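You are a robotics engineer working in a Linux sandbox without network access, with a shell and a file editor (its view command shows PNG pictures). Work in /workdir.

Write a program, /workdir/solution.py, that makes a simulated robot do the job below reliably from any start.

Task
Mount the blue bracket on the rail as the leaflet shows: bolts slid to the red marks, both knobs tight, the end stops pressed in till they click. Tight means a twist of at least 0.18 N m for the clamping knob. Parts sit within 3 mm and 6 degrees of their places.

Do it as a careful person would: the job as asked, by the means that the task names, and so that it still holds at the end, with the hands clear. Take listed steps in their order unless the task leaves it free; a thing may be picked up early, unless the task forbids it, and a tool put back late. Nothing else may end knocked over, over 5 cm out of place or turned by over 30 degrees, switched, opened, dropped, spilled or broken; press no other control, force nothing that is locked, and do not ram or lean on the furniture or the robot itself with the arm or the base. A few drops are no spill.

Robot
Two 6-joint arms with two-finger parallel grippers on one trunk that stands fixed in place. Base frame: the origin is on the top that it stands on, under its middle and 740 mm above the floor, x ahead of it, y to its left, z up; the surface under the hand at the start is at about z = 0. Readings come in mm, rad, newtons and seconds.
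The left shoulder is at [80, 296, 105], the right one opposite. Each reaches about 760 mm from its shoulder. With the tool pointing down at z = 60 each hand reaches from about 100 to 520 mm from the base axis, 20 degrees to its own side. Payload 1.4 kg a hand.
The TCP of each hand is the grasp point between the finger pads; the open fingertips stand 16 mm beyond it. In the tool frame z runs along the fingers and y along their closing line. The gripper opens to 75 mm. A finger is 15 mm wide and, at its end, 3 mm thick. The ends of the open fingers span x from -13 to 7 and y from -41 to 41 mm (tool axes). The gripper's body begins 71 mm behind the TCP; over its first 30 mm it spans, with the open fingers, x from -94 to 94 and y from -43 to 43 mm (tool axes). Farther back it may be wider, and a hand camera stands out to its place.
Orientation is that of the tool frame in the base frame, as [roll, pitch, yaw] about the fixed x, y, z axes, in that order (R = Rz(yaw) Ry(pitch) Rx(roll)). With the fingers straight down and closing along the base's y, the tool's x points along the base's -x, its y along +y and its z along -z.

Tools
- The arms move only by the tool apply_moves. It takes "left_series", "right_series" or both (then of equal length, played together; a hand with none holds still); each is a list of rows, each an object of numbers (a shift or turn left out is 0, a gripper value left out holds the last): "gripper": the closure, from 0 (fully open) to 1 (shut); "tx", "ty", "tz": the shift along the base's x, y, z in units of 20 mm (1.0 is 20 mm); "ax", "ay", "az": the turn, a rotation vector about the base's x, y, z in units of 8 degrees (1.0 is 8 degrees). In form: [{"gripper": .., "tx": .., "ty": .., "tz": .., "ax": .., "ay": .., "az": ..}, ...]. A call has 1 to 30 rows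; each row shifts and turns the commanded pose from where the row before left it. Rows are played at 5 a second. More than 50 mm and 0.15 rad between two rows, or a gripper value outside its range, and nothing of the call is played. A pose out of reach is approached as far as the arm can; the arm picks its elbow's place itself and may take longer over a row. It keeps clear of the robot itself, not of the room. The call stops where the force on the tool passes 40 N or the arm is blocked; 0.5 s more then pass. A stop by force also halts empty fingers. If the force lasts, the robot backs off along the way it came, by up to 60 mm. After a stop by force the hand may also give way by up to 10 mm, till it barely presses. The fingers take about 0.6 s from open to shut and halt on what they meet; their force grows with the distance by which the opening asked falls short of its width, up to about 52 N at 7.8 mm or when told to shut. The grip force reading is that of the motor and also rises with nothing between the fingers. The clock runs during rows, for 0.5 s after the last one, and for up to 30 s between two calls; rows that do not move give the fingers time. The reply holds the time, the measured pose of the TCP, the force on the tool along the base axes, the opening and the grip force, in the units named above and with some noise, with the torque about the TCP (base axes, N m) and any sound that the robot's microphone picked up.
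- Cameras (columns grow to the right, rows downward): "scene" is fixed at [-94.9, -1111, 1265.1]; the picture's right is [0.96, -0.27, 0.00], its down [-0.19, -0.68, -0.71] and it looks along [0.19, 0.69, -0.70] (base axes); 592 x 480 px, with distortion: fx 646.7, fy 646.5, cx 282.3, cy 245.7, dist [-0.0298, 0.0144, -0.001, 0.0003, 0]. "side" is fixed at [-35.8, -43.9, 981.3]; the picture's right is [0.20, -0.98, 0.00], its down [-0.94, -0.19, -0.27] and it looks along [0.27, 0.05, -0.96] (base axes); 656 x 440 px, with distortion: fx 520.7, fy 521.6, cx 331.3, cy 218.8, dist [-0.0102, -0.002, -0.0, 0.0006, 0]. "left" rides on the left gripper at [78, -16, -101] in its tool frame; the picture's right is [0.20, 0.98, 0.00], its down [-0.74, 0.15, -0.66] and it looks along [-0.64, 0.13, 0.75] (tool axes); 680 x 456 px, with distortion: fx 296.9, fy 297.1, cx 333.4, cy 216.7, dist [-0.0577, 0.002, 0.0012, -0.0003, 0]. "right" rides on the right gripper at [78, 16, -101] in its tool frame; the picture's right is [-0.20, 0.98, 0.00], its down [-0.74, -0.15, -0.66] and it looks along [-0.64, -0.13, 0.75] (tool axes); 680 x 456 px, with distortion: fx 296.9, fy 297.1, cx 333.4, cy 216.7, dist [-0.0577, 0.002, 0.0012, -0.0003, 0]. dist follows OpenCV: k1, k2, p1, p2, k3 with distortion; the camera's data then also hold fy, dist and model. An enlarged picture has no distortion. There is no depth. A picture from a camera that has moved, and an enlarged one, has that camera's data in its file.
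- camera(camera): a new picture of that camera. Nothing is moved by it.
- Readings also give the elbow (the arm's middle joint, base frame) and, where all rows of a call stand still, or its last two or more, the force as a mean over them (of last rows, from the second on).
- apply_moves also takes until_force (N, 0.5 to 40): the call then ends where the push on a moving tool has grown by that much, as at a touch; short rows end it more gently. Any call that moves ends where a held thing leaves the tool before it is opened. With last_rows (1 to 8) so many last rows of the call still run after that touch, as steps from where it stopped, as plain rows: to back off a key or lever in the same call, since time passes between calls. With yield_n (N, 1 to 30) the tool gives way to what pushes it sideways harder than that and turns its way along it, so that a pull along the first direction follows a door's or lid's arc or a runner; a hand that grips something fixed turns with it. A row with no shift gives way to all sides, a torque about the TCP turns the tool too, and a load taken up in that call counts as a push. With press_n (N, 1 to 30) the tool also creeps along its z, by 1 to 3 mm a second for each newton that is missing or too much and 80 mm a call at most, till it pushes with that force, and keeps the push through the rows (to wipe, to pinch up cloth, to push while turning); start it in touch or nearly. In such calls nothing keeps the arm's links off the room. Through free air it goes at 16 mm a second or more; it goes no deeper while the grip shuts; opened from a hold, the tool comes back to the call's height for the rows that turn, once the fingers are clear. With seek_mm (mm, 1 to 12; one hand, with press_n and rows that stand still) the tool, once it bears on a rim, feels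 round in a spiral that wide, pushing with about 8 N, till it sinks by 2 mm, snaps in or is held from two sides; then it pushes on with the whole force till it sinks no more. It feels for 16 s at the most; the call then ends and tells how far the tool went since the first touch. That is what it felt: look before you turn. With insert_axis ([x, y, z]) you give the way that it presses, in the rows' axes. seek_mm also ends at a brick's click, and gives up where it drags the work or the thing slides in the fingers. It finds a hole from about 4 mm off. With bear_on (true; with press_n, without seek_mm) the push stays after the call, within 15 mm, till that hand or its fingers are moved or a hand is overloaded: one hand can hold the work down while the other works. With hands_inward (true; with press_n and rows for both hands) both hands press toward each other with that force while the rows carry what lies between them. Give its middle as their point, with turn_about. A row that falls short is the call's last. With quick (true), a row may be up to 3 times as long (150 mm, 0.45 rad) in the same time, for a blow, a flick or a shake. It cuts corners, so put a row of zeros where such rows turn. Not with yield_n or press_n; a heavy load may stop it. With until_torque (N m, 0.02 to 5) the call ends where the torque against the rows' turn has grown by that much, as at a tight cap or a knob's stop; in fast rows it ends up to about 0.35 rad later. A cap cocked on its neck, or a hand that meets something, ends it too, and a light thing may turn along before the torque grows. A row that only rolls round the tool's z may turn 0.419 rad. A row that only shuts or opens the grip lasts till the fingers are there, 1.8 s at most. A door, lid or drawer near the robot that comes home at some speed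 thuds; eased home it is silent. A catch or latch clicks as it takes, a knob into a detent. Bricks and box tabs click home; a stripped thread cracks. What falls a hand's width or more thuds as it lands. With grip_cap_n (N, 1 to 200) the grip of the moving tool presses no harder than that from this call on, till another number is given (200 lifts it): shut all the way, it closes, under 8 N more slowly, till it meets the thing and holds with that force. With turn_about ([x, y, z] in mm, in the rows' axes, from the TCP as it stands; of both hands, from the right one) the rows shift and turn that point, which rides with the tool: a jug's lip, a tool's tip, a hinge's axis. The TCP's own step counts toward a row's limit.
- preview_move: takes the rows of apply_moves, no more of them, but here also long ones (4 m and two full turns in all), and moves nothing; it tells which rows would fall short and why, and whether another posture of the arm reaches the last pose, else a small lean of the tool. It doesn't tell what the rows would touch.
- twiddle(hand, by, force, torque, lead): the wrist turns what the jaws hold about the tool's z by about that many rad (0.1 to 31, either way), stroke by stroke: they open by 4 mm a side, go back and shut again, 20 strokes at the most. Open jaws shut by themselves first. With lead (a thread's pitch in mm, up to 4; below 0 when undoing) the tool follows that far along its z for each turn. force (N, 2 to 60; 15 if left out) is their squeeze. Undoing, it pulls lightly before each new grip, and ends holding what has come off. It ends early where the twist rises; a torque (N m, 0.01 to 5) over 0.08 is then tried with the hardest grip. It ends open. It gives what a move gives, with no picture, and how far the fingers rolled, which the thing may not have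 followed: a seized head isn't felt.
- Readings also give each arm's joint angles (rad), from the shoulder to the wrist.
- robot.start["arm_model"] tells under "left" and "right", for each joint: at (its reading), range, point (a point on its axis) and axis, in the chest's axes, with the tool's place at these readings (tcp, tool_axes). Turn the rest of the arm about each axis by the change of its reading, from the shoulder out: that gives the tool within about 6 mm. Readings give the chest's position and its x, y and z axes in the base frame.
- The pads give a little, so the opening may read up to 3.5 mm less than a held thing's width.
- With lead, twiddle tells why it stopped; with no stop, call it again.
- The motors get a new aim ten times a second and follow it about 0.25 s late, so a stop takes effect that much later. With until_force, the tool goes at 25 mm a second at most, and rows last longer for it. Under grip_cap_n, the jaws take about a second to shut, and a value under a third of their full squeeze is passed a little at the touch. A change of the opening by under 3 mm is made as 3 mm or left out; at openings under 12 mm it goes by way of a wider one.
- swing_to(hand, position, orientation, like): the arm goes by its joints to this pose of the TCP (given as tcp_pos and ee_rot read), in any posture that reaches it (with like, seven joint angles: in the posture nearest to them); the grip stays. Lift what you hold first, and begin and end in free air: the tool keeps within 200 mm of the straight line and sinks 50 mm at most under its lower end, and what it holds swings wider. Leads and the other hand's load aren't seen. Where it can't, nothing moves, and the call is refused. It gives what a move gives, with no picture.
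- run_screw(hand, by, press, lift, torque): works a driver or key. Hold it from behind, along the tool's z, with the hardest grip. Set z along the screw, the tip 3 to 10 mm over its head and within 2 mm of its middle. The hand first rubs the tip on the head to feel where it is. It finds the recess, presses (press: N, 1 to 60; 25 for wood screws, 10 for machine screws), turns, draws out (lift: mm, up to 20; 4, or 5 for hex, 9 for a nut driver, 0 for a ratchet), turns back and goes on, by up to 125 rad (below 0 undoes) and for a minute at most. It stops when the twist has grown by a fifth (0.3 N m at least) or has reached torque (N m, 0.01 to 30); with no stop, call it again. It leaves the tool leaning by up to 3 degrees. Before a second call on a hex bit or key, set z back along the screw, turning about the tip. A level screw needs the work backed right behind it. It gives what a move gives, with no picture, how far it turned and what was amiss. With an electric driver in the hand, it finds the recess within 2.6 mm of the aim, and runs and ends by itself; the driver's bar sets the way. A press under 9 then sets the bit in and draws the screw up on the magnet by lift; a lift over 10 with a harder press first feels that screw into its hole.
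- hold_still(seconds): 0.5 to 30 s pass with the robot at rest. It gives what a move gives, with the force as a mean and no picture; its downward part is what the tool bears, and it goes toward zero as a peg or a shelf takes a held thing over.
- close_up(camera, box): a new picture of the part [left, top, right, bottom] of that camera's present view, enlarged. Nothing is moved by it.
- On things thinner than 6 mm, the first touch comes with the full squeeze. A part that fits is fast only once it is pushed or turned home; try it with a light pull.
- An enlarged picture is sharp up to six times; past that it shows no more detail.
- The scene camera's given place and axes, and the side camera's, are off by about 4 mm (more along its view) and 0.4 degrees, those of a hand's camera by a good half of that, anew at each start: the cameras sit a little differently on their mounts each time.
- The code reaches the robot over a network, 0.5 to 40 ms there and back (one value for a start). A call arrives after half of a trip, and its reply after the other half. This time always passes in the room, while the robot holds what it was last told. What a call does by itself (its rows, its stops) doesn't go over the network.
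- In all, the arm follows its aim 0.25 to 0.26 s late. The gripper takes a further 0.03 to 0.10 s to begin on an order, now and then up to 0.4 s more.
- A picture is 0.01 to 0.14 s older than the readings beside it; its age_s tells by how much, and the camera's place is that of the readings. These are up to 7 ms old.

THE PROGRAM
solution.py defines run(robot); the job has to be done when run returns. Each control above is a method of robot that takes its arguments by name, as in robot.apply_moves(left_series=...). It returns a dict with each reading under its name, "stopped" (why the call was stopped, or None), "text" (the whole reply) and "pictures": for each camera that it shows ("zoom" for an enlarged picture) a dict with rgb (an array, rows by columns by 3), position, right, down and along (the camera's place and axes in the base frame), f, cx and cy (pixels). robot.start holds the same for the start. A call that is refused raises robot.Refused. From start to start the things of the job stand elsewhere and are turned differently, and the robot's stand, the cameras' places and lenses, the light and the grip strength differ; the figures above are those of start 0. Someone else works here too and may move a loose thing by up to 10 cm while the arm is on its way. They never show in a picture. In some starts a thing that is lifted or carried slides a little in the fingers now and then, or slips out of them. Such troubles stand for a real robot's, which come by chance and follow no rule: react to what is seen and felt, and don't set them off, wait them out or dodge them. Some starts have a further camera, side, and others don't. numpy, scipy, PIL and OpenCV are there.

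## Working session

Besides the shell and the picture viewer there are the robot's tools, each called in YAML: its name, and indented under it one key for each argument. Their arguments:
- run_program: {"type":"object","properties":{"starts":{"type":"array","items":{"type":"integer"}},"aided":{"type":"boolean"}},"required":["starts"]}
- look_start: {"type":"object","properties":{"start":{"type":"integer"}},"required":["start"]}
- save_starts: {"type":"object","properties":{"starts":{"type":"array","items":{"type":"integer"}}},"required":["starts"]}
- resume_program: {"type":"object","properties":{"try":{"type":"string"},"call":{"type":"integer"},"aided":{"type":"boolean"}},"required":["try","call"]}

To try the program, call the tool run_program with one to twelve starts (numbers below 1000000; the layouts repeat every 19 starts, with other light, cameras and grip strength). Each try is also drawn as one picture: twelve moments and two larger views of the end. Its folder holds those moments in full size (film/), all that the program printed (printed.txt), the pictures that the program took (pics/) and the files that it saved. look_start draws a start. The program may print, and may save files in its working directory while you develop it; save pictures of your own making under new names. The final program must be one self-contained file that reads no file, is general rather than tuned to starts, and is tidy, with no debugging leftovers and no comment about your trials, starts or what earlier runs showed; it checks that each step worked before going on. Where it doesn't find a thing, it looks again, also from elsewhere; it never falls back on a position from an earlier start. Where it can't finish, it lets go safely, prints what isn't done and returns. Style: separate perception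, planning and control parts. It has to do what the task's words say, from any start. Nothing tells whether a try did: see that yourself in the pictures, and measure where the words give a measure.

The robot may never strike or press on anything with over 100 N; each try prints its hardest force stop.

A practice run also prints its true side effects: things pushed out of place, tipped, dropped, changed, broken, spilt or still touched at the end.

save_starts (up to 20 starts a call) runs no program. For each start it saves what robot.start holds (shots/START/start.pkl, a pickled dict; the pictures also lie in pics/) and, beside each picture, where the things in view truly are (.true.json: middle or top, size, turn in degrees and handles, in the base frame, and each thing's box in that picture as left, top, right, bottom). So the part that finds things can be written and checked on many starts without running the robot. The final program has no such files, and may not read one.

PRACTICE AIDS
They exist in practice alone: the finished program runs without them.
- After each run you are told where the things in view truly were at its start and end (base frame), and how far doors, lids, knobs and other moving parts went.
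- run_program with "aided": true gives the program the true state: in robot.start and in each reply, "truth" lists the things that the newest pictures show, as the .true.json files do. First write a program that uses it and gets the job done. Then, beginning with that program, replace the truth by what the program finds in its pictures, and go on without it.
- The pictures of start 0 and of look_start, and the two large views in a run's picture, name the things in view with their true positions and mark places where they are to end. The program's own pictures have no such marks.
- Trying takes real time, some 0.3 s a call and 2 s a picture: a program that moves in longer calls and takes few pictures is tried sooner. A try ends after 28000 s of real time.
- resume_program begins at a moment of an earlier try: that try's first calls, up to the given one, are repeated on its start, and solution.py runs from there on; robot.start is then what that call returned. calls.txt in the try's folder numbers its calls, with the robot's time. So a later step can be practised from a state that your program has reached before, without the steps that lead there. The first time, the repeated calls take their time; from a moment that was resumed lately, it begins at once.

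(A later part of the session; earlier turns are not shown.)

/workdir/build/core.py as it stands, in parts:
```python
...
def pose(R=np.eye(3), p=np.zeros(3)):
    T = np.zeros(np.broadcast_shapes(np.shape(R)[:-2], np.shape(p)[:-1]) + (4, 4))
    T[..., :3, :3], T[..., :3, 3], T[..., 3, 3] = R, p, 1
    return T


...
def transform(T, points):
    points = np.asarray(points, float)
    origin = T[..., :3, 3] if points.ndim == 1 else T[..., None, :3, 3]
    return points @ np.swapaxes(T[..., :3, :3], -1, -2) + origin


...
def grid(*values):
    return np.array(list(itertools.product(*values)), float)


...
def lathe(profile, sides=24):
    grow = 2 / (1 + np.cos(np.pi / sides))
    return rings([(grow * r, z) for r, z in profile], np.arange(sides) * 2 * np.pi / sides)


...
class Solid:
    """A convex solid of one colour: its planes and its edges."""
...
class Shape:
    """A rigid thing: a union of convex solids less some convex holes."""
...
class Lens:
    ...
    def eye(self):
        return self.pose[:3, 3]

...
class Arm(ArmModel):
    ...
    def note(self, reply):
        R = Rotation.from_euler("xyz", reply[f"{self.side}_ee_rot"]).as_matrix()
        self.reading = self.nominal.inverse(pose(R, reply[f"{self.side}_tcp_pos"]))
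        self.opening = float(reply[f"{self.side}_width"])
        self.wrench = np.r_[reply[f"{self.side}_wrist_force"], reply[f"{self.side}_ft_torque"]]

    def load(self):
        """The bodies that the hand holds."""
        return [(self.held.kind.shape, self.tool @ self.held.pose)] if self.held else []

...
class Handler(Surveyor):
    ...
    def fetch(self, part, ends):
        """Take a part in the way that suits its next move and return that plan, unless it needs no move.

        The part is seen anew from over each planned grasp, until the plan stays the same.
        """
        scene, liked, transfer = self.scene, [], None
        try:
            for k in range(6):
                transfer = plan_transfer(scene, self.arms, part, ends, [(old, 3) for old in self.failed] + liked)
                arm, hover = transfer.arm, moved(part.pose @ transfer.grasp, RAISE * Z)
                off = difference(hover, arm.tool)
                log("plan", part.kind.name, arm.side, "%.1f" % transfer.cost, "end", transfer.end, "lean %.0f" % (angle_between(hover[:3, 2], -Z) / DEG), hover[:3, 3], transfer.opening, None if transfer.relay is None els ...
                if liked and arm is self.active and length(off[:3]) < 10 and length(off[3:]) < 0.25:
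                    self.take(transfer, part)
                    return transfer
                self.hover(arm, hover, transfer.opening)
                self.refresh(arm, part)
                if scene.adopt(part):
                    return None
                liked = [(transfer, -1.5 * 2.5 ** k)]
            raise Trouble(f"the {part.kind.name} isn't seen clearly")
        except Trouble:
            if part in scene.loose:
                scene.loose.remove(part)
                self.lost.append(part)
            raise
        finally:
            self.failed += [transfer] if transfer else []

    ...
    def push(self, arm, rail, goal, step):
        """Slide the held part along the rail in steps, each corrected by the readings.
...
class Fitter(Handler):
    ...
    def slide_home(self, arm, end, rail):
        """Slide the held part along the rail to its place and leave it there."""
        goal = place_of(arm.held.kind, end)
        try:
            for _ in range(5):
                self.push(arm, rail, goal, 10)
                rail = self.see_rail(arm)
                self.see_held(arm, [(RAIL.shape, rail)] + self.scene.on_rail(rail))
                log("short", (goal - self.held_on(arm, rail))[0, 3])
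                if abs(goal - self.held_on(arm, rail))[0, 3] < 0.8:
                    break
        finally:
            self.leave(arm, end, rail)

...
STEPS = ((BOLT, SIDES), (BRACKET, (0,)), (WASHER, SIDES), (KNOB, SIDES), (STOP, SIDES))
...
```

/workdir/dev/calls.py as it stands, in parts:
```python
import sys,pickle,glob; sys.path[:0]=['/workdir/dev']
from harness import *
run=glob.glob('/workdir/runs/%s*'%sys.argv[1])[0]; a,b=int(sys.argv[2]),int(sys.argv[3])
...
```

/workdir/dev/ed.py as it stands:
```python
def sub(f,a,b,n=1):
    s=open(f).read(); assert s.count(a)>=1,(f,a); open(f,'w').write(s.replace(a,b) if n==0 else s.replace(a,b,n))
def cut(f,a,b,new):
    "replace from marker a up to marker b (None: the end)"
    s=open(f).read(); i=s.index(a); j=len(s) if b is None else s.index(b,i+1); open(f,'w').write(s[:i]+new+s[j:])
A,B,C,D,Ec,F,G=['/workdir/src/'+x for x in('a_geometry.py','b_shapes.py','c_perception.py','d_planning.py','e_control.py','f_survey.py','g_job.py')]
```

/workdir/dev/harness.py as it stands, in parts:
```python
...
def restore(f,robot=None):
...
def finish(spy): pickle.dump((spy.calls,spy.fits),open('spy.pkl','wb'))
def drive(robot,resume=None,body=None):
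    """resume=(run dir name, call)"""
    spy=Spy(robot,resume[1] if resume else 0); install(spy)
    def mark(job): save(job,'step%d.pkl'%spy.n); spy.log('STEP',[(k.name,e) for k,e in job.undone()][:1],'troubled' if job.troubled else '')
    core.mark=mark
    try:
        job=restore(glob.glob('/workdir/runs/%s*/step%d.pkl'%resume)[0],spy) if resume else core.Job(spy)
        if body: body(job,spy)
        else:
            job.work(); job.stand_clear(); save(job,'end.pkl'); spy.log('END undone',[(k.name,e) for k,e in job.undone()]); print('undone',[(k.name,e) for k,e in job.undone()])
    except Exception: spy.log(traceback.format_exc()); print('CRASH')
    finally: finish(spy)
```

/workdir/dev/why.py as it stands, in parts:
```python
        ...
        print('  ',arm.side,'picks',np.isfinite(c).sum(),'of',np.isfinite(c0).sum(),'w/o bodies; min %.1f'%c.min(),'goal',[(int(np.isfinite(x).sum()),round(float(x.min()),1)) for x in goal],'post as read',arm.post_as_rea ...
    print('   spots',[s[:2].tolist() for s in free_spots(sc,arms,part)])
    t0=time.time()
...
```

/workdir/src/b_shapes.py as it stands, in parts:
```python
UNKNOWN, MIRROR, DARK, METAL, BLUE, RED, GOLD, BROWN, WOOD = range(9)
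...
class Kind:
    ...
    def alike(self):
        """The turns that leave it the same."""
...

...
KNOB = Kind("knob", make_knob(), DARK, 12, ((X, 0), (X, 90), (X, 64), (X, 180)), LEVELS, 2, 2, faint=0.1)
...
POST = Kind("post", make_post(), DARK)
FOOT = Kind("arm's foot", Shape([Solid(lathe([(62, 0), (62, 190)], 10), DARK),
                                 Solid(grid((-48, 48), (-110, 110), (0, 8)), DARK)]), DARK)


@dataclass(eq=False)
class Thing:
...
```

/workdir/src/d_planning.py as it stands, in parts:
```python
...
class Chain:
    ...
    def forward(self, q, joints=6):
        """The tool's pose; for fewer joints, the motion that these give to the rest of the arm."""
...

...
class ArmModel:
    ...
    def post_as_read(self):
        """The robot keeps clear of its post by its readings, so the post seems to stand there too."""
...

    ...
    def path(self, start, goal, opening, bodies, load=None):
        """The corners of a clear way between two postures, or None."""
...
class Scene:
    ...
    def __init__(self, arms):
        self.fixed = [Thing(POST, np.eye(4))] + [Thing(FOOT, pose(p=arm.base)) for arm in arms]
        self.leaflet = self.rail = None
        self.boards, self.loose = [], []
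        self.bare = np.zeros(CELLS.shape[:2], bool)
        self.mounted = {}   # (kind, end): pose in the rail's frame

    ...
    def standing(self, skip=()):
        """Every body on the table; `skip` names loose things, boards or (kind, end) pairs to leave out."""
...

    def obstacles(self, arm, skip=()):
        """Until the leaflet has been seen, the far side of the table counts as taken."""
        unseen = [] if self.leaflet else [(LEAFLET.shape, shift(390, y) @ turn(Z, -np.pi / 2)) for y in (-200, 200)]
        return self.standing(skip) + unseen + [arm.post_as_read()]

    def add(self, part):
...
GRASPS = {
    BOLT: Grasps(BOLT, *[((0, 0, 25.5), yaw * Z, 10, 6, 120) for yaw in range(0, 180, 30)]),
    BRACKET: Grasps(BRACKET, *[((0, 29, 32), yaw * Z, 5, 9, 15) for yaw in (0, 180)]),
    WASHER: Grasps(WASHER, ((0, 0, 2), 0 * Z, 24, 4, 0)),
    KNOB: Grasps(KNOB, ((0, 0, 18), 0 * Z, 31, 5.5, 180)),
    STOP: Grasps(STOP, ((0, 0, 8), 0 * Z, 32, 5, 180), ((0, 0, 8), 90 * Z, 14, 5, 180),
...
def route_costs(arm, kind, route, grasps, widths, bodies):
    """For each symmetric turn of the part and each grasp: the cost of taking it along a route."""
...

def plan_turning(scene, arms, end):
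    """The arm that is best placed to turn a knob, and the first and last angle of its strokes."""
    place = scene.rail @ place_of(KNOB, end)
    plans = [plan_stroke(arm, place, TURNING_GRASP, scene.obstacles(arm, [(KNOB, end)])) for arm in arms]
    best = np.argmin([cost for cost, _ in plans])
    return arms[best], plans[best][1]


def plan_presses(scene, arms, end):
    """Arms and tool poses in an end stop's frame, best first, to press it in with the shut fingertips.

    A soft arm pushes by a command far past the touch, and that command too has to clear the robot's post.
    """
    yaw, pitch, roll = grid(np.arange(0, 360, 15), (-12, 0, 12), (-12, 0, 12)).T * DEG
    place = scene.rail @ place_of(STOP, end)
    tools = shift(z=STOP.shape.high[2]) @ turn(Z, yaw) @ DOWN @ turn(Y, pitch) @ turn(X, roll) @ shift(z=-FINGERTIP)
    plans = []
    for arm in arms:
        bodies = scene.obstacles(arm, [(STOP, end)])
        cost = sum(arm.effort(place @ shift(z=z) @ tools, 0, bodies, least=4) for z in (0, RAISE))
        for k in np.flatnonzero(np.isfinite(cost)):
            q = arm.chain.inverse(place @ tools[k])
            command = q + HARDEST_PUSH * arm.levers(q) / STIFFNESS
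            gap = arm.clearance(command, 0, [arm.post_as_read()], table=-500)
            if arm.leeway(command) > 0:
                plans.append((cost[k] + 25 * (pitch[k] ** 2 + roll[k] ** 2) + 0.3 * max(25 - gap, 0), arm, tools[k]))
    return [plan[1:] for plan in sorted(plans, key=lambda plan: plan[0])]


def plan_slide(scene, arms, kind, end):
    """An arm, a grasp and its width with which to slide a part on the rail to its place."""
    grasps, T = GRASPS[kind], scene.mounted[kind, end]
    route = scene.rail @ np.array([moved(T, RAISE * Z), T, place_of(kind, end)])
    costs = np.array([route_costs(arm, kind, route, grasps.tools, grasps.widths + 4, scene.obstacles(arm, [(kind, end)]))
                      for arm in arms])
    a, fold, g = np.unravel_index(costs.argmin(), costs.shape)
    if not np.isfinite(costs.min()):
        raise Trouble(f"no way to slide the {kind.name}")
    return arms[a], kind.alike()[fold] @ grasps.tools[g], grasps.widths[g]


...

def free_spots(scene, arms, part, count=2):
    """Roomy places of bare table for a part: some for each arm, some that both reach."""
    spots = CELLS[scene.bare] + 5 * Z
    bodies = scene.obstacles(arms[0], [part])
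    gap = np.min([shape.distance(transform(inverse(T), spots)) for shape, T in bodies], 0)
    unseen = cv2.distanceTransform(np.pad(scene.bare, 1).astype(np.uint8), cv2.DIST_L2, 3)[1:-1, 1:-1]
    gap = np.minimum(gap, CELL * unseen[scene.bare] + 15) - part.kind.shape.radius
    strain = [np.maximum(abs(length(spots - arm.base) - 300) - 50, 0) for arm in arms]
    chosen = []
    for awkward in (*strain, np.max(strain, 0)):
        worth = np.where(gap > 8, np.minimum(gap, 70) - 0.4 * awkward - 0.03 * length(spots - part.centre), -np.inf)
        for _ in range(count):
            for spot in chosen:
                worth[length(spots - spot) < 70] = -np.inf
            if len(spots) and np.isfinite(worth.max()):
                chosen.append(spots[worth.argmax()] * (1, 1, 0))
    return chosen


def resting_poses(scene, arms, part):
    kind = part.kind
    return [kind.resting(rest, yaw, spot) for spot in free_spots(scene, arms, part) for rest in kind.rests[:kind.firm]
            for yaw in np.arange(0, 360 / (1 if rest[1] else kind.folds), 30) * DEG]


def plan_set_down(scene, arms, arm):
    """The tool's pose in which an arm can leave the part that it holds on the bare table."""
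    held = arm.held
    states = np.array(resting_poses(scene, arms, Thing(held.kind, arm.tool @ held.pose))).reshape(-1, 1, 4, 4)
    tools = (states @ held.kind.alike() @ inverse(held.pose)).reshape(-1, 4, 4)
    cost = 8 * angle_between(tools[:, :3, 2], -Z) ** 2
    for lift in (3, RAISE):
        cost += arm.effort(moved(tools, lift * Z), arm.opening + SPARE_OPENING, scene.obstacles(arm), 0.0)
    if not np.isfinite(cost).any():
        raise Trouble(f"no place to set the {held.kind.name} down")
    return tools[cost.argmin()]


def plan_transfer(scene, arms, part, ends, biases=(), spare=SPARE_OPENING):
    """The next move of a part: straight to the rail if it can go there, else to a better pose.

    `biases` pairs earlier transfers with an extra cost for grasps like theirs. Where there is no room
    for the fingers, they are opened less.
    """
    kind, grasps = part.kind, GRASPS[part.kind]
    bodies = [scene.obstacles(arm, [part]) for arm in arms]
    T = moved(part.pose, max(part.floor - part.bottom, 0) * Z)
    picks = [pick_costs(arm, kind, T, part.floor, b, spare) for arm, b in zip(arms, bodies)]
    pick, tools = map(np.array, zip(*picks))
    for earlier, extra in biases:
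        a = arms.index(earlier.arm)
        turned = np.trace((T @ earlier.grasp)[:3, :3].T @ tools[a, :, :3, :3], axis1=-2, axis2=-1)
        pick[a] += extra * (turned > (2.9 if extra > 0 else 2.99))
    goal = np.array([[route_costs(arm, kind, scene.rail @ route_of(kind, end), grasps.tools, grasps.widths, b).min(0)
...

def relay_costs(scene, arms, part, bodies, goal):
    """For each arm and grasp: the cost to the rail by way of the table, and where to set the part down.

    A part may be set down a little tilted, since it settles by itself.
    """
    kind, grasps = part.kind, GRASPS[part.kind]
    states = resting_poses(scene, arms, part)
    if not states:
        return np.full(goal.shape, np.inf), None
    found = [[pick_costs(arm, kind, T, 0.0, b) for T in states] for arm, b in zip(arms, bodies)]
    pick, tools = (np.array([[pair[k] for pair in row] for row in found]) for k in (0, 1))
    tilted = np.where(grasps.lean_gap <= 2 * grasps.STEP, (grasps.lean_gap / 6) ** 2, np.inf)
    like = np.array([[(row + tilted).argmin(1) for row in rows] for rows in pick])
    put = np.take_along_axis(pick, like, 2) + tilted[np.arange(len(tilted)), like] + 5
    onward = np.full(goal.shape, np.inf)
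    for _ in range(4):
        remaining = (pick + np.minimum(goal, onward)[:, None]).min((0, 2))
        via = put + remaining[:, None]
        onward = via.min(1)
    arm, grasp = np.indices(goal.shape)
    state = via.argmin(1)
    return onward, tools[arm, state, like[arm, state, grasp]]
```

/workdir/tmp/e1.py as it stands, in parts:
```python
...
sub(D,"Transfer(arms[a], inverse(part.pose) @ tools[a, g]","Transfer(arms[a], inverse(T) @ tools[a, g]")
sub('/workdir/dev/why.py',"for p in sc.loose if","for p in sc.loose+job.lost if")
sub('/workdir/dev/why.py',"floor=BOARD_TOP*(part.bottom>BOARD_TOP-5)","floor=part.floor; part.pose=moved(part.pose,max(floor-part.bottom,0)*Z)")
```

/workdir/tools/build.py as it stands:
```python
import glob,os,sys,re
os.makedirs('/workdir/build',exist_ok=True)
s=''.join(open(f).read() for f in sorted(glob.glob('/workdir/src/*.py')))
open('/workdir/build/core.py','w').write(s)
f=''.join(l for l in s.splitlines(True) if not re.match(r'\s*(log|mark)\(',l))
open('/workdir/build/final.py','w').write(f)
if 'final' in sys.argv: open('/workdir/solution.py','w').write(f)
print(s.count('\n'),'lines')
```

```bash
cd /workdir; grep -h "out of reach" runs/02[67]_start*/dev.log | grep -v TROUBLE | cut -c1-420 | sort | uniq | head -8; python dev/calls.py 027_start17 452 453 t | cut -c1-700; cat > /tmp/q.py <<'EOF'
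import sys; sys.path.insert(0,'/workdir/dev')
from show import *
job=restore('/workdir/runs/027_start17/step451.pkl')
calls,fits=pickle.load(open('/workdir/runs/027_start17/spy.pkl','rb'))
r=[c for c in calls if c[0]==453][0][3]
for a in job.arms:
    a.note(r); q=a.reading; ch=a.nominal
    print(a.side,q,[transform(ch.forward(q,k) if k<6 else np.eye(4),ch.points[k]) for k in range(1,6)],ch.forward(q)[:3,3],ch.forward(q)[:3,2]*10, r[a.side+'_elbow'])
EOF
python /tmp/q.py
```

```text
[453 731s/934]   ! apply_moves None left hand out of reach, approached as far as the arm can: row 17 (row 17: the arm would meet the other arm; short by 12.0 mm and 0.105 rad)
[479 802s/1008]   ! apply_moves None left hand out of reach, approached as far as the arm can: row 5 (row 5: the arm would meet the robot's body; short by 6.0 mm and 0.0 rad)
[837 1249s/1671]   ! apply_moves None right hand out of reach, approached as far as the arm can: row 7 (row 7: joint 4 at its end (1 is at the shoulder); short by 6.0 mm and 0.0 rad)
[840 1256s/1676]   ! apply_moves None right hand out of reach, approached as far as the arm can: row 5 (row 5: joint 4 at its end (1 is at the shoulder); short by 5.0 mm and 0.017 rad)
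[841 1257s/1677]   ! apply_moves None right hand out of reach, approached as far as the arm can: row 4 (row 4: joint 4 at its end (1 is at the shoulder); short by 4.0 mm and 0.017 rad)
[842 1258s/1678]   ! apply_moves None right hand out of reach, approached as far as the arm can: row 4 (row 4: joint 4 at its end (1 is at the shoulder); short by 5.0 mm and 0.017 rad)
[843 1260s/1679]   ! apply_moves None right hand out of reach, approached as far as the arm can: row 4 (row 4: joint 4 at its end (1 is at the shoulder); short by 5.0 mm and 0.017 rad)
[844 1261s/1680]   ! apply_moves None right hand out of reach, approached as far as the arm can: row 4 (row 4: joint 4 at its end (1 is at the shoulder); short by 5.0 mm and 0.017 rad)
452 left 1 [193.7  17.5 133.2] [ 1.24  0.1   1.68  1.17  1.61 -0.68] w 42.9 F [ 0.  -1.8  1.3] Tz 0.04
     ["left joints allow a turn about the tool's z of: [1.396, -2.967]"]
453 left 25 [ 164.7 -155.6  140.9] [1.5  0.67 0.92 1.33 2.23 1.14] w 42.9 F [ 1.9  7.8 -2.5] Tz -0.03
     ['left hand out of reach, approached as far as the arm can: row 17 (row 17: the arm would meet the other arm; short by 12.0 mm and 0.105 rad)', "left joints allow a turn about the tool's z of: [0.0, -0.873]"]
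left [1.5 0.7 0.9 1.3 2.2 1.1] [array([ 61.5, 280.3, 104.9]), array([ 73.5, 118.1, 312.9]), array([  91.6, -127.2,  368.8]), array([  95.7, -182.2,  305.5]), array([ 114.9, -148.4,  269.6])] [ 164.7 -155.6  140.9] [ 6.3 -1.3 -7.7] [73.1, 117.9, 313.0]
right [-1.2 -0.2  1.6  1.3  1.6  0. ] [array([  66.7, -318.6,  104.9]), array([  51.7, -276.5,  365.1]), array([ 128.7, -493.1,  469. ]), array([ 150.6, -555. ,  416.9]), array([ 142.5, -534.4,  368.8])] [ 144.1 -546.4  231.1] [ 1.1 -3.8 -9.2] [52.1, -277.3, 365.1]
```

```bash
cd /workdir && cat > /tmp/e3.py <<'EOF'
import sys; sys.path.insert(0,'/workdir/dev')
from ed import *
sub(B,"""                                 Solid(grid((-48, 48), (-110, 110), (0, 8)), DARK)]), DARK)
""","""                                 Solid(grid((-48, 48), (-110, 110), (0, 8)), DARK)]), DARK)
PARKED_ARM = Shape([Solid(lathe([(95, 100), (95, 430)], 10), DARK)])
""")
sub(D,"""        self.fixed = [Thing(POST, np.eye(4))] + [Thing(FOOT, pose(p=arm.base)) for arm in arms]
""","""        self.arms = arms
        self.fixed = [Thing(POST, np.eye(4))] + [Thing(FOOT, pose(p=arm.base)) for arm in arms]
""")
sub(D,"""        return self.standing(skip) + unseen + [arm.post_as_read()]
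""","""        parked = [(PARKED_ARM, pose(p=other.base)) for other in self.arms if other is not arm]
        return self.standing(skip) + unseen + parked + [arm.post_as_read()]
""")
s=open(D).read()
s=s.replace("def plan_turning(scene, arms, end):","def plan_turning(scene, end):").replace("def plan_presses(scene, arms, end):","def plan_presses(scene, end):")
s=s.replace("def plan_slide(scene, arms, kind, end):","def plan_slide(scene, kind, end):").replace("def free_spots(scene, arms, part, count=2):","def free_spots(scene, part, count=2):")
s=s.replace("def resting_poses(scene, arms, part):","def resting_poses(scene, part):").replace("def plan_set_down(scene, arms, arm):","def plan_set_down(scene, arm):")
s=s.replace("def plan_transfer(scene, arms, part,","def plan_transfer(scene, part,").replace("def relay_costs(scene, arms, part,","def relay_costs(scene, part,")
s=s.replace("(scene, arms, ","(scene, ")
open(D,'w').write(s)
sub(D,"""scene.obstacles(arm, [(KNOB, end)])) for arm in arms]
    best = np.argmin([cost for cost, _ in plans])
    return arms[best], plans[best][1]""","""scene.obstacles(arm, [(KNOB, end)])) for arm in scene.arms]
    best = np.argmin([cost for cost, _ in plans])
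    return scene.arms[best], plans[best][1]""")
sub(D,"""    plans = []
    for arm in arms:
""","""    plans = []
    for arm in scene.arms:
""")
sub(D,"""    costs = np.array([route_costs(arm, kind, route, grasps.tools, grasps.widths + 4, scene.obstacles(arm, [(kind, end)]))
                      for arm in arms])
""","""    costs = np.array([route_costs(arm, kind, route, grasps.tools, grasps.widths + 4,
                                  scene.obstacles(arm, [(kind, end)])) for arm in scene.arms])
""")
sub(D,"    return arms[a], kind.alike()[fold]","    return scene.arms[a], kind.alike()[fold]")
sub(D,"bodies = scene.obstacles(arms[0], [part])","bodies = scene.standing([part])")
sub(D,"- 50, 0) for arm in arms]","- 50, 0) for arm in scene.arms]")
sub(D,"""    kind, grasps = part.kind, GRASPS[part.kind]
    bodies = [""","""    arms, kind, grasps = scene.arms, part.kind, GRASPS[part.kind]
    bodies = [""")
sub(D,"for T in states] for arm, b in zip(arms, bodies)]","for T in states] for arm, b in zip(scene.arms, bodies)]")
sub(G,"(scene, self.arms, ","(scene, ",0)
for f in('dev/p1.py','dev/why.py'):
    s=open('/workdir/'+f).read().replace('(sc,arms,p','(sc,p'); open('/workdir/'+f,'w').write(s)
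sub('/workdir/dev/harness.py',"    core.mark=mark\n","    core.mark=mark; core.print=lambda *a:None; core.MOST_TROUBLES=most\n")
sub('/workdir/dev/harness.py',"def drive(robot,resume=None,body=None):","def drive(robot,resume=None,body=None,most=9):")
EOF
python /tmp/e3.py && python tools/build.py && grep -n "arms" src/d_planning.py | head -30 && python dev/p1.py 0 && cat > solution.py <<'EOF'
import sys; sys.path.insert(0,'/workdir/dev')
from harness import *
def run(robot):
    core.STEPS=core.STEPS[:1]
    drive(robot,most=4)
EOF
```

```text
2366 lines
211:    def __init__(self, arms):
212:        self.arms = arms
213:        self.fixed = [Thing(POST, np.eye(4))] + [Thing(FOOT, pose(p=arm.base)) for arm in arms]
232:        parked = [(PARKED_ARM, pose(p=other.base)) for other in self.arms if other is not arm]
354:    plans = [plan_stroke(arm, place, TURNING_GRASP, scene.obstacles(arm, [(KNOB, end)])) for arm in scene.arms]
356:    return scene.arms[best], plans[best][1]
368:    for arm in scene.arms:
385:                                  scene.obstacles(arm, [(kind, end)])) for arm in scene.arms])
389:    return scene.arms[a], kind.alike()[fold] @ grasps.tools[g], grasps.widths[g]
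410:    strain = [np.maximum(abs(length(spots - arm.base) - 300) - 50, 0) for arm in scene.arms]
447:    arms, kind, grasps = scene.arms, part.kind, GRASPS[part.kind]
448:    bodies = [scene.obstacles(arm, [part]) for arm in arms]
450:    picks = [pick_costs(arm, kind, T, part.floor, b, spare) for arm, b in zip(arms, bodies)]
453:        a = arms.index(earlier.arm)
457:                      for arm, b in zip(arms, bodies)] for end in ends])
467:    transfer = Transfer(arms[a], inverse(T) @ tools[a, g], grasps.widths[g], grasps.widths[g] + spare, total[a, g])
484:    found = [[pick_costs(arm, kind, T, 0.0, b) for T in states] for arm, b in zip(scene.arms, bodies)]
ik [   0.1    0.3 3142.1]
[322.8 300.1 228.1] [130.3 553.3 228.1]
[ 322.9 -299.9  228.2] [130.3 -46.6 228.2]
0 2s bolt:L2 bolt:L2 brac:R2 wash:L4 wash:L4 knob:R2/8 knob:R2/8 end :R3 end :R4/8
```

run_program:
  starts: [2,7,9,13,15,18]

```text
start 2: the program ran to its end; ended at 666 s after 347 calls; force stops 0; side effects: none; picture: runs/028_start2/film.png
truly, at the start (base frame, mm): slotted rail middle [234.0, -8.0, 27.0], turned 5.0 degrees; angle bracket middle [297.0, -205.0, 35.0], turned -90.0 degrees; short slot bolt middle [284.0, 217.0, 28.0], turned 81.0 degrees; gold washer middle [227.0, 318.0, 23.0], turned -106.0 degrees; short slot bolt middle [355.0, 305.0, 6.0], turned 163.0 degrees; gold washer middle [208.0, 250.0, 23.0], turned -106.0 degrees; clamping knob middle [142.0, -172.0, 14.0], turned -173.0 degrees; end stop middle [237.0, -315.0, 24.0], turned -90.0 degrees; clamping knob middle [207.0, -214.0, 24.0], turned -65.0 degrees; end stop middle [297.0, -315.0, 24.0], turned -90.0 degrees; short bolt board middle [253.0, 300.0, 12.0], turned -106.0 degrees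; bracket board middle [265.0, -240.0, 10.0], turned -90.0 degrees; rail leaflet middle [514.0, 116.0, 133.0], turned -96.0 degrees
truly, at the end (base frame, mm): slotted rail middle [234.0, -8.0, 27.0], turned 5.0 degrees; angle bracket middle [297.0, -205.0, 35.0], turned -90.0 degrees; short slot bolt middle [196.0, -12.0, 58.0], turned 3.0 degrees; gold washer middle [227.0, 318.0, 23.0], turned -106.0 degrees; short slot bolt middle [273.0, -4.0, 58.0], turned -174.0 degrees; gold washer middle [208.0, 250.0, 23.0], turned -106.0 degrees; clamping knob middle [142.0, -172.0, 14.0], turned -173.0 degrees; end stop middle [237.0, -315.0, 24.0], turned -90.0 degrees; clamping knob middle [207.0, -214.0, 24.0], turned -65.0 degrees; end stop middle [297.0, -315.0, 24.0], turned -90.0 degrees; blue cloth middle [135.0, -682.0, 20.0], its own corners [[141.0, -562.0, 1.0], [179.0, -674.0, 3.0], [58.0, -740.0, 1.0], [79.0, -615.0, 1.0]], 29% lying open; short bolt board middle [253.0, 300.0, 12.0], turned -106.0 degrees; bracket board middle [265.0, -240.0, 10.0], turned -90.0 degrees
undone []

start 7: the program ran to its end; ended at 572 s after 290 calls; force stops 0; side effects: none; picture: runs/028_start7/film.png
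truly, at the start (base frame, mm): slotted rail middle [192.0, -2.0, 27.0], turned -40.0 degrees; angle bracket middle [297.0, -205.0, 35.0], turned -90.0 degrees; short slot bolt middle [339.0, 339.0, 9.0], turned -73.0 degrees; gold washer middle [209.0, 323.0, 23.0], turned -67.0 degrees; short slot bolt middle [266.0, 323.0, 28.0], turned -173.0 degrees; gold washer middle [236.0, 258.0, 23.0], turned -67.0 degrees; clamping knob middle [225.0, -171.0, 24.0], turned -90.0 degrees; end stop middle [237.0, -315.0, 24.0], turned -90.0 degrees; clamping knob middle [238.0, -260.0, 24.0], turned -114.0 degrees; end stop middle [297.0, -315.0, 24.0], turned -90.0 degrees; bracket board middle [265.0, -240.0, 10.0], turned -90.0 degrees; short bolt board middle [241.0, 325.0, 12.0], turned -67.0 degrees; rail leaflet middle [542.0, 110.0, 133.0], turned -103.0 degrees
truly, at the end (base frame, mm): slotted rail middle [192.0, -2.0, 27.0], turned -40.0 degrees; angle bracket middle [297.0, -205.0, 35.0], turned -90.0 degrees; short slot bolt middle [221.0, -27.0, 58.0], turned -39.0 degrees; gold washer middle [209.0, 323.0, 23.0], turned -67.0 degrees; short slot bolt middle [164.0, 22.0, 58.0], turned 140.0 degrees; gold washer middle [236.0, 258.0, 23.0], turned -67.0 degrees; clamping knob middle [225.0, -171.0, 24.0], turned -90.0 degrees; end stop middle [237.0, -315.0, 24.0], turned -90.0 degrees; clamping knob middle [238.0, -260.0, 24.0], turned -114.0 degrees; end stop middle [297.0, -315.0, 24.0], turned -90.0 degrees; blue cloth middle [135.0, -682.0, 20.0], its own corners [[141.0, -562.0, 1.0], [179.0, -674.0, 3.0], [58.0, -740.0, 1.0], [79.0, -615.0, 1.0]], 29% lying open; short bolt board middle [241.0, 325.0, 12.0], turned -67.0 degrees; bracket board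 middle [265.0, -240.0, 10.0], turned -90.0 degrees
undone []

start 9: the program ran to its end; ended at 397 s after 238 calls; force stops 0; side effects: none; picture: runs/028_start9/film.png
truly, at the start (base frame, mm): slotted rail middle [197.0, 31.0, 27.0], turned -4.0 degrees; angle bracket middle [297.0, -205.0, 35.0], turned -90.0 degrees; short slot bolt middle [277.0, 386.0, 28.0], turned 77.0 degrees; gold washer middle [207.0, 324.0, 23.0], turned -92.0 degrees; short slot bolt middle [294.0, 244.0, 28.0], turned -92.0 degrees; gold washer middle [205.0, 254.0, 23.0], turned -92.0 degrees; clamping knob middle [225.0, -171.0, 24.0], turned -90.0 degrees; end stop middle [237.0, -315.0, 24.0], turned -90.0 degrees; clamping knob middle [230.0, -261.0, 24.0], turned 47.0 degrees; end stop middle [322.0, -305.0, 19.0], turned 11.0 degrees; bracket board middle [265.0, -240.0, 10.0], turned -90.0 degrees; short bolt board middle [237.0, 313.0, 12.0], turned -92.0 degrees; rail leaflet middle [544.0, 32.0, 133.0], turned -87.0 degrees
truly, at the end (base frame, mm): slotted rail middle [197.0, 31.0, 27.0], turned -3.0 degrees; angle bracket middle [297.0, -205.0, 35.0], turned -90.0 degrees; short slot bolt middle [158.0, 33.0, 58.0], turned -3.0 degrees; gold washer middle [207.0, 324.0, 23.0], turned -92.0 degrees; short slot bolt middle [236.0, 28.0, 58.0], turned 176.0 degrees; gold washer middle [205.0, 254.0, 23.0], turned -92.0 degrees; clamping knob middle [225.0, -171.0, 24.0], turned -90.0 degrees; end stop middle [237.0, -315.0, 24.0], turned -90.0 degrees; clamping knob middle [230.0, -261.0, 24.0], turned 47.0 degrees; end stop middle [322.0, -305.0, 19.0], turned 11.0 degrees; blue cloth middle [135.0, -682.0, 20.0], its own corners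 [[141.0, -562.0, 1.0], [179.0, -674.0, 3.0], [58.0, -740.0, 1.0], [79.0, -615.0, 1.0]], 29% lying open; short bolt board middle [237.0, 313.0, 12.0], turned -92.0 degrees; bracket board middle [265.0, -240.0, 10.0], turned -90.0 degrees
undone []

start 13: the program ran to its end; ended at 595 s after 302 calls; force stops 0; side effects: none; picture: runs/028_start13/film.png
truly, at the start (base frame, mm): slotted rail middle [236.0, 40.0, 27.0], turned -4.0 degrees; angle bracket middle [325.0, -260.0, 35.0], turned 139.0 degrees; short slot bolt middle [326.0, 254.0, 28.0], turned 96.0 degrees; gold washer middle [238.0, 246.0, 23.0], turned -87.0 degrees; short slot bolt middle [223.0, 111.0, 6.0], turned -90.0 degrees; gold washer middle [242.0, 176.0, 23.0], turned -87.0 degrees; clamping knob middle [184.0, -192.0, 15.0], turned -90.0 degrees; end stop middle [237.0, -365.0, 24.0], turned -90.0 degrees; clamping knob middle [225.0, -289.0, 24.0], turned -90.0 degrees; end stop middle [297.0, -365.0, 24.0], turned -90.0 degrees; bracket board middle [265.0, -290.0, 10.0], turned -90.0 degrees; short bolt board middle [269.0, 238.0, 12.0], turned -87.0 degrees; rail leaflet middle [532.0, -20.0, 133.0], turned -99.0 degrees
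truly, at the end (base frame, mm): slotted rail middle [236.0, 40.0, 27.0], turned -4.0 degrees; angle bracket middle [325.0, -260.0, 35.0], turned 139.0 degrees; short slot bolt middle [199.0, 42.0, 58.0], turned -4.0 degrees; gold washer middle [238.0, 246.0, 23.0], turned -87.0 degrees; short slot bolt middle [273.0, 37.0, 58.0], turned -5.0 degrees; gold washer middle [242.0, 176.0, 23.0], turned -87.0 degrees; clamping knob middle [184.0, -192.0, 15.0], turned -90.0 degrees; end stop middle [237.0, -365.0, 24.0], turned -90.0 degrees; clamping knob middle [225.0, -289.0, 24.0], turned -90.0 degrees; end stop middle [297.0, -365.0, 24.0], turned -90.0 degrees; blue cloth middle [135.0, -732.0, 20.0], its own corners [[141.0, -612.0, 1.0], [179.0, -724.0, 3.0], [58.0, -790.0, 1.0], [79.0, -665.0, 1.0]], 29% lying open; bracket board middle [265.0, -290.0, 10.0], turned -90.0 degrees; short bolt board middle [269.0, 238.0, 12.0], turned -87.0 degrees
undone []

start 15: the program ran to its end; ended at 620 s after 308 calls; force stops 0; side effects: none; picture: runs/028_start15/film.png
truly, at the start (base frame, mm): slotted rail middle [196.0, 116.0, 27.0], turned -4.0 degrees; angle bracket middle [247.0, -224.0, 35.0], turned -111.0 degrees; short slot bolt middle [263.0, 324.0, 28.0], turned -163.0 degrees; gold washer middle [180.0, 295.0, 23.0], turned -90.0 degrees; short slot bolt middle [171.0, 423.0, 9.0], turned 12.0 degrees; gold washer middle [180.0, 225.0, 23.0], turned -90.0 degrees; clamping knob middle [88.0, -148.0, 12.0], turned 131.0 degrees; end stop middle [187.0, -315.0, 24.0], turned -90.0 degrees; clamping knob middle [175.0, -239.0, 24.0], turned -90.0 degrees; end stop middle [247.0, -315.0, 24.0], turned -90.0 degrees; short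 bolt board middle [210.0, 285.0, 12.0], turned -90.0 degrees; rail leaflet middle [513.0, 101.0, 133.0], turned -97.0 degrees; bracket board middle [215.0, -240.0, 10.0], turned -90.0 degrees
truly, at the end (base frame, mm): slotted rail middle [196.0, 116.0, 27.0], turned -4.0 degrees; angle bracket middle [247.0, -224.0, 35.0], turned -111.0 degrees; short slot bolt middle [234.0, 113.0, 58.0], turned 176.0 degrees; gold washer middle [180.0, 295.0, 23.0], turned -90.0 degrees; short slot bolt middle [157.0, 118.0, 58.0], turned -5.0 degrees; gold washer middle [180.0, 225.0, 23.0], turned -90.0 degrees; clamping knob middle [88.0, -148.0, 12.0], turned 131.0 degrees; end stop middle [187.0, -315.0, 24.0], turned -90.0 degrees; clamping knob middle [175.0, -239.0, 24.0], turned -90.0 degrees; end stop middle [247.0, -315.0, 24.0], turned -90.0 degrees; blue cloth middle [85.0, -682.0, 20.0], its own corners [[91.0, -562.0, 1.0], [129.0, -674.0, 3.0], [8.0, -740.0, 1.0], [29.0, -615.0, 1.0]], 29% lying open; short bolt board middle [210.0, 285.0, 12.0], turned -90.0 degrees; bracket board middle [215.0, -240.0, 10.0], turned -90.0 degrees
undone []

start 18: the program ran to its end; ended at 520 s after 268 calls; force stops 0; side effects: none; picture: runs/028_start18/film.png
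truly, at the start (base frame, mm): slotted rail middle [204.0, 24.0, 27.0], turned 67.0 degrees; angle bracket middle [297.0, -205.0, 35.0], turned -90.0 degrees; short slot bolt middle [278.0, 255.0, 28.0], turned -160.0 degrees; gold washer middle [229.0, 318.0, 23.0], turned -109.0 degrees; short slot bolt middle [257.0, 158.0, 6.0], turned -109.0 degrees; gold washer middle [207.0, 252.0, 23.0], turned -109.0 degrees; clamping knob middle [225.0, -171.0, 24.0], turned -90.0 degrees; end stop middle [237.0, -315.0, 24.0], turned -90.0 degrees; clamping knob middle [225.0, -239.0, 24.0], turned -90.0 degrees; end stop middle [348.0, -294.0, 11.0], turned 25.0 degrees; short bolt board middle [255.0, 299.0, 12.0], turned -109.0 degrees; bracket board middle [265.0, -240.0, 10.0], turned -90.0 degrees; rail leaflet middle [505.0, 44.0, 133.0], turned -75.0 degrees
truly, at the end (base frame, mm): slotted rail middle [204.0, 24.0, 27.0], turned 67.0 degrees; angle bracket middle [297.0, -205.0, 35.0], turned -90.0 degrees; short slot bolt middle [219.0, 59.0, 58.0], turned -113.0 degrees; gold washer middle [229.0, 318.0, 23.0], turned -109.0 degrees; short slot bolt middle [189.0, -10.0, 58.0], turned 68.0 degrees; gold washer middle [207.0, 252.0, 23.0], turned -109.0 degrees; clamping knob middle [225.0, -171.0, 24.0], turned -90.0 degrees; end stop middle [237.0, -315.0, 24.0], turned -90.0 degrees; clamping knob middle [225.0, -239.0, 24.0], turned -90.0 degrees; end stop middle [348.0, -294.0, 11.0], turned 25.0 degrees; blue cloth middle [135.0, -682.0, 20.0], its own corners [[141.0, -562.0, 1.0], [179.0, -674.0, 3.0], [58.0, -740.0, 1.0], [79.0, -615.0, 1.0]], 29% lying open; short bolt board middle [255.0, 299.0, 12.0], turned -109.0 degrees; bracket board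 middle [265.0, -240.0, 10.0], turned -90.0 degrees
undone []
```

```bash
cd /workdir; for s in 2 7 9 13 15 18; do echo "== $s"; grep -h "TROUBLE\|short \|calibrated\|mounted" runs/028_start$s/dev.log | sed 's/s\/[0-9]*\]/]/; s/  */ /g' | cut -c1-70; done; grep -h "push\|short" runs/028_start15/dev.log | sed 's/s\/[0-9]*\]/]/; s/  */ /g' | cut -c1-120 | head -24
```

```text
== 2
[67 131] calibrated 1.2283917088145488 18 [array([ 0.8, 1. , -2.9, -23
[132 274] TROUBLE the left arm stopped: stopped in row 7 (left hand): 
[193 380] short 1.8410373924074648
[197 383] short 1.7714562743200588
[204 389] short 1.41189907510784
[208 391] short 1.0808153941315979
[212 393] short 0.7813588530368065
[217 398] mounted bolt -1 0.55 [-0.5 -0.6 0.1 2.3 0.3 0.2]
[315 629] short -2.1826126011916642
[322 636] short -1.5396058343162764
[329 643] short -1.0024235135646578
[334 646] short -1.0890747947995933
[339 650] short -1.073929328923029
[344 655] mounted bolt 1 0.34 [ 0.9 0.4 0. -1.9 0.4 14.9]
== 7
[66 132] calibrated 1.3580199047644177 18 [array([ 1.1, 2.9, -2.2, 19.
[165 301] short -0.26490903235445273
[170 306] mounted bolt -1 0.38 [ 0.2 0.7 0.1 -3.2 0.3 -16.9]
[275 550] short -2.2436321032260054
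[283 558] short -0.44593894673534606
[288 564] mounted bolt 1 0.43 [ 0.3 0.3 0.1 -1.7 0.9 4.2]
== 9
[67 131] calibrated 1.0317067017301802 18 [array([-0.9, 5.9, -5.4, 29.
[159 288] short -1.1806573940309448
[164 292] short -0.9770167007708892
[169 296] short -0.9254546037177178
[174 299] short -0.533677263312704
[179 304] mounted bolt -1 0.44 [-0.7 -0.1 -0. 0.2 -1.8 7.5]
[224 376] short -2.0740829068314
[230 381] short -0.7502213444499475
[235 386] mounted bolt 1 0.72 [ 1.2 -0.5 0.1 2.4 0.7 -7.7]
== 13
[67 135] calibrated 1.155019585987637 18 [array([ -5.3, -9.1, -14.4, 3
[168 304] short -0.2120235034177469
[173 310] mounted bolt -1 0.68 [ 0.5 -0.6 0.1 2.7 1. -2.8]
[270 555] short 2.798543063776073
[282 570] short 1.194148413017075
[287 574] short 0.9716317582875789
[295 581] short 0.6863132188141137
[300 586] mounted bolt 1 0.30 [ -0.7 0.3 0. -1.2 -1.4 -17.9]
== 15
[67 132] calibrated 1.1195720635344795 18 [array([ -5.1, 2.1, -5.4, 10
[170 303] short -0.6833042973640318
[175 308] mounted bolt 1 0.35 [ -0.2 0.2 -0. -0.8 -1.3 -17.2]
[283 594] short 2.5620669028821865
[288 598] short 1.1845941521567767
[293 602] short 1.1584156795203526
[297 604] short 1.1374944073997213
[301 606] short 1.0087656424151419
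[306 611] mounted bolt -1 0.86 [ -1. -0.4 0.1 2. 0.7 -10.4]
== 18
[66 129] calibrated 0.9976913156936681 18 [array([ 2.3, 2.5, -8. , 20.
[163 290] short -0.6192631149403525
[168 295] mounted bolt 1 0.34 [ 0.2 0.3 -0. -1.2 -1.6 19.5]
[255 502] short -3.211836225745067
[261 506] short -0.7584407728370621
[266 512] mounted bolt -1 0.92 [ 0.6 -0.1 0. 0.3 -0.8 0.3]
[152 280] push [103.9 -0.9 -0.6] [ -5.9 -12.9 1.8] extra 2.0 aside 0.5 [ 4.3 -2.3 3.3]
[153 281] push [100.2 0.8 -0.4] [-3.8 -6.8 0.9] extra 1.5 aside 0.0 [ 5.2 -1.2 2.7]
[154 283] push [97.2 -1.7 -0.7] [-4.5 -7.3 -0.1] extra 1.5 aside 1.1 [ 4.3 -1.5 1.7]
[155 284] push [94.7 -0.1 -0.7] [ -5.2 -10. -0.1] extra 1.8 aside 1.1 [ 4.7 -1.9 2.7]
[156 285] push [90.5 0.7 -0.6] [-3.6 -6.7 -1.1] extra 1.0 aside 0.7 [ 5. -1.6 2. ]
[157 287] push [88.8 0.2 -0.6] [-4.2 -9.4 -0.1] extra 1.9 aside 0.6 [ 4. -1. 1.8]
[158 288] push [86.2 0.7 -0.3] [-1.9 -5.6 -2.1] extra 2.2 aside 0.2 [ 4.9 -1.5 2.3]
[159 289] push [85.8 -0.4 -0.5] [ -3.4 -12.5 -2.2] extra 4.0 aside 0.4 [ 5.6 -0.6 1.6]
[160 291] push [79.7 0.1 -0.6] [-6.1 -2.4 -2. ] extra 1.8 aside 0.3 [ 3.7 -1.4 1.7]
[162 294] push [77.5 0.2 -0.6] [ 1.6 -23.6 5.6] extra 5.1 aside -0.1 [ 5.2 -0.3 2. ]
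[163 295] push [63.5 0.2 -0.4] [-2. -8.1 2.9] extra 2.3 aside -0.2 [4.5 0.1 2.9]
[164 297] push [55.6 -0.4 -0.5] [ -3.9 -14. 2.8] extra 3.8 aside -0.0 [ 5. -0.2 2.8]
[165 299] push [42.4 0.3 -0.5] [-3.6 -4.5 -0.1] extra 1.5 aside -0.2 [ 4.5 -0.6 2. ]
[166 301] push [40.7 -0.2 -0.6] [ -3.5 -13.8 -0.2] extra 3.4 aside -0.1 [ 5. -1. 2.7]
[167 302] push [37. 0.2 -0.5] [-2.4 -6.1 -2.1] extra 2.7 aside -0.2 [ 5.6 -0.8 2.5]
[170 303] short -0.6833042973640318
[262 566] push [-102.7 0.2 -0. ] [ 1.9 0.4 -5.3] extra 1.7 aside -0.1 [-2.1 -0.3 6.2]
[263 568] push [-102.2 0. -0. ] [ -0.8 14.7 -10.2] extra 3.4 aside -0.2 [-2.4 1.5 7.3]
[264 569] push [-100.8 0.5 -0.2] [-3. 15.5 -4.2] extra 4.5 aside -0.4 [-3.1 0.8 6.8]
[265 571] push [-94.9 -1.8 0. ] [ 3.2 7.9 -7.2] extra 2.5 aside 0.6 [-2.1 3.4 0.4]
[266 572] push [-91.4 -0.9 0.3] [-5.9 3.7 -9.4] extra 2.1 aside 1.2 [-1.5 -3.2 3.8]
[267 574] push [-91.1 -0.7 -0. ] [-6.2 9.6 -5.3] extra 4.0 aside 1.6 [-3.9 -2.3 9. ]
[268 575] push [-90.7 -0.5 0.1] [-7.6 16.5 -2.3] extra 5.8 aside 1.8 [-4.1 -1. 8.2]
[269 577] push [-89.7 -0.1 0.1] [-9.1 23.4 3.7] extra 7.3 aside 1.9 [-3.8 -0.8 6.8]
```

```bash
cd /workdir && python - <<'EOF'
import sys; sys.path.insert(0,'/workdir/dev')
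from ed import *
sub(G,"""            for _ in range(5):
                self.push(arm, rail, goal, 10)""","""            for k in range(5):
                self.push(arm, rail, goal, 10)""")
sub(G,"[0, 3] < 0.8:\n","[0, 3] < 0.8 + 0.2 * k:\n")
EOF
python tools/build.py && cat > solution.py <<'EOF'
import sys; sys.path.insert(0,'/workdir/dev')
from harness import *
def run(robot):
    drive(robot)
EOF
df -h /workdir | tail -1
```

```text
2366 lines
/dev/vda        252G  7.7G   74G  10% /
```

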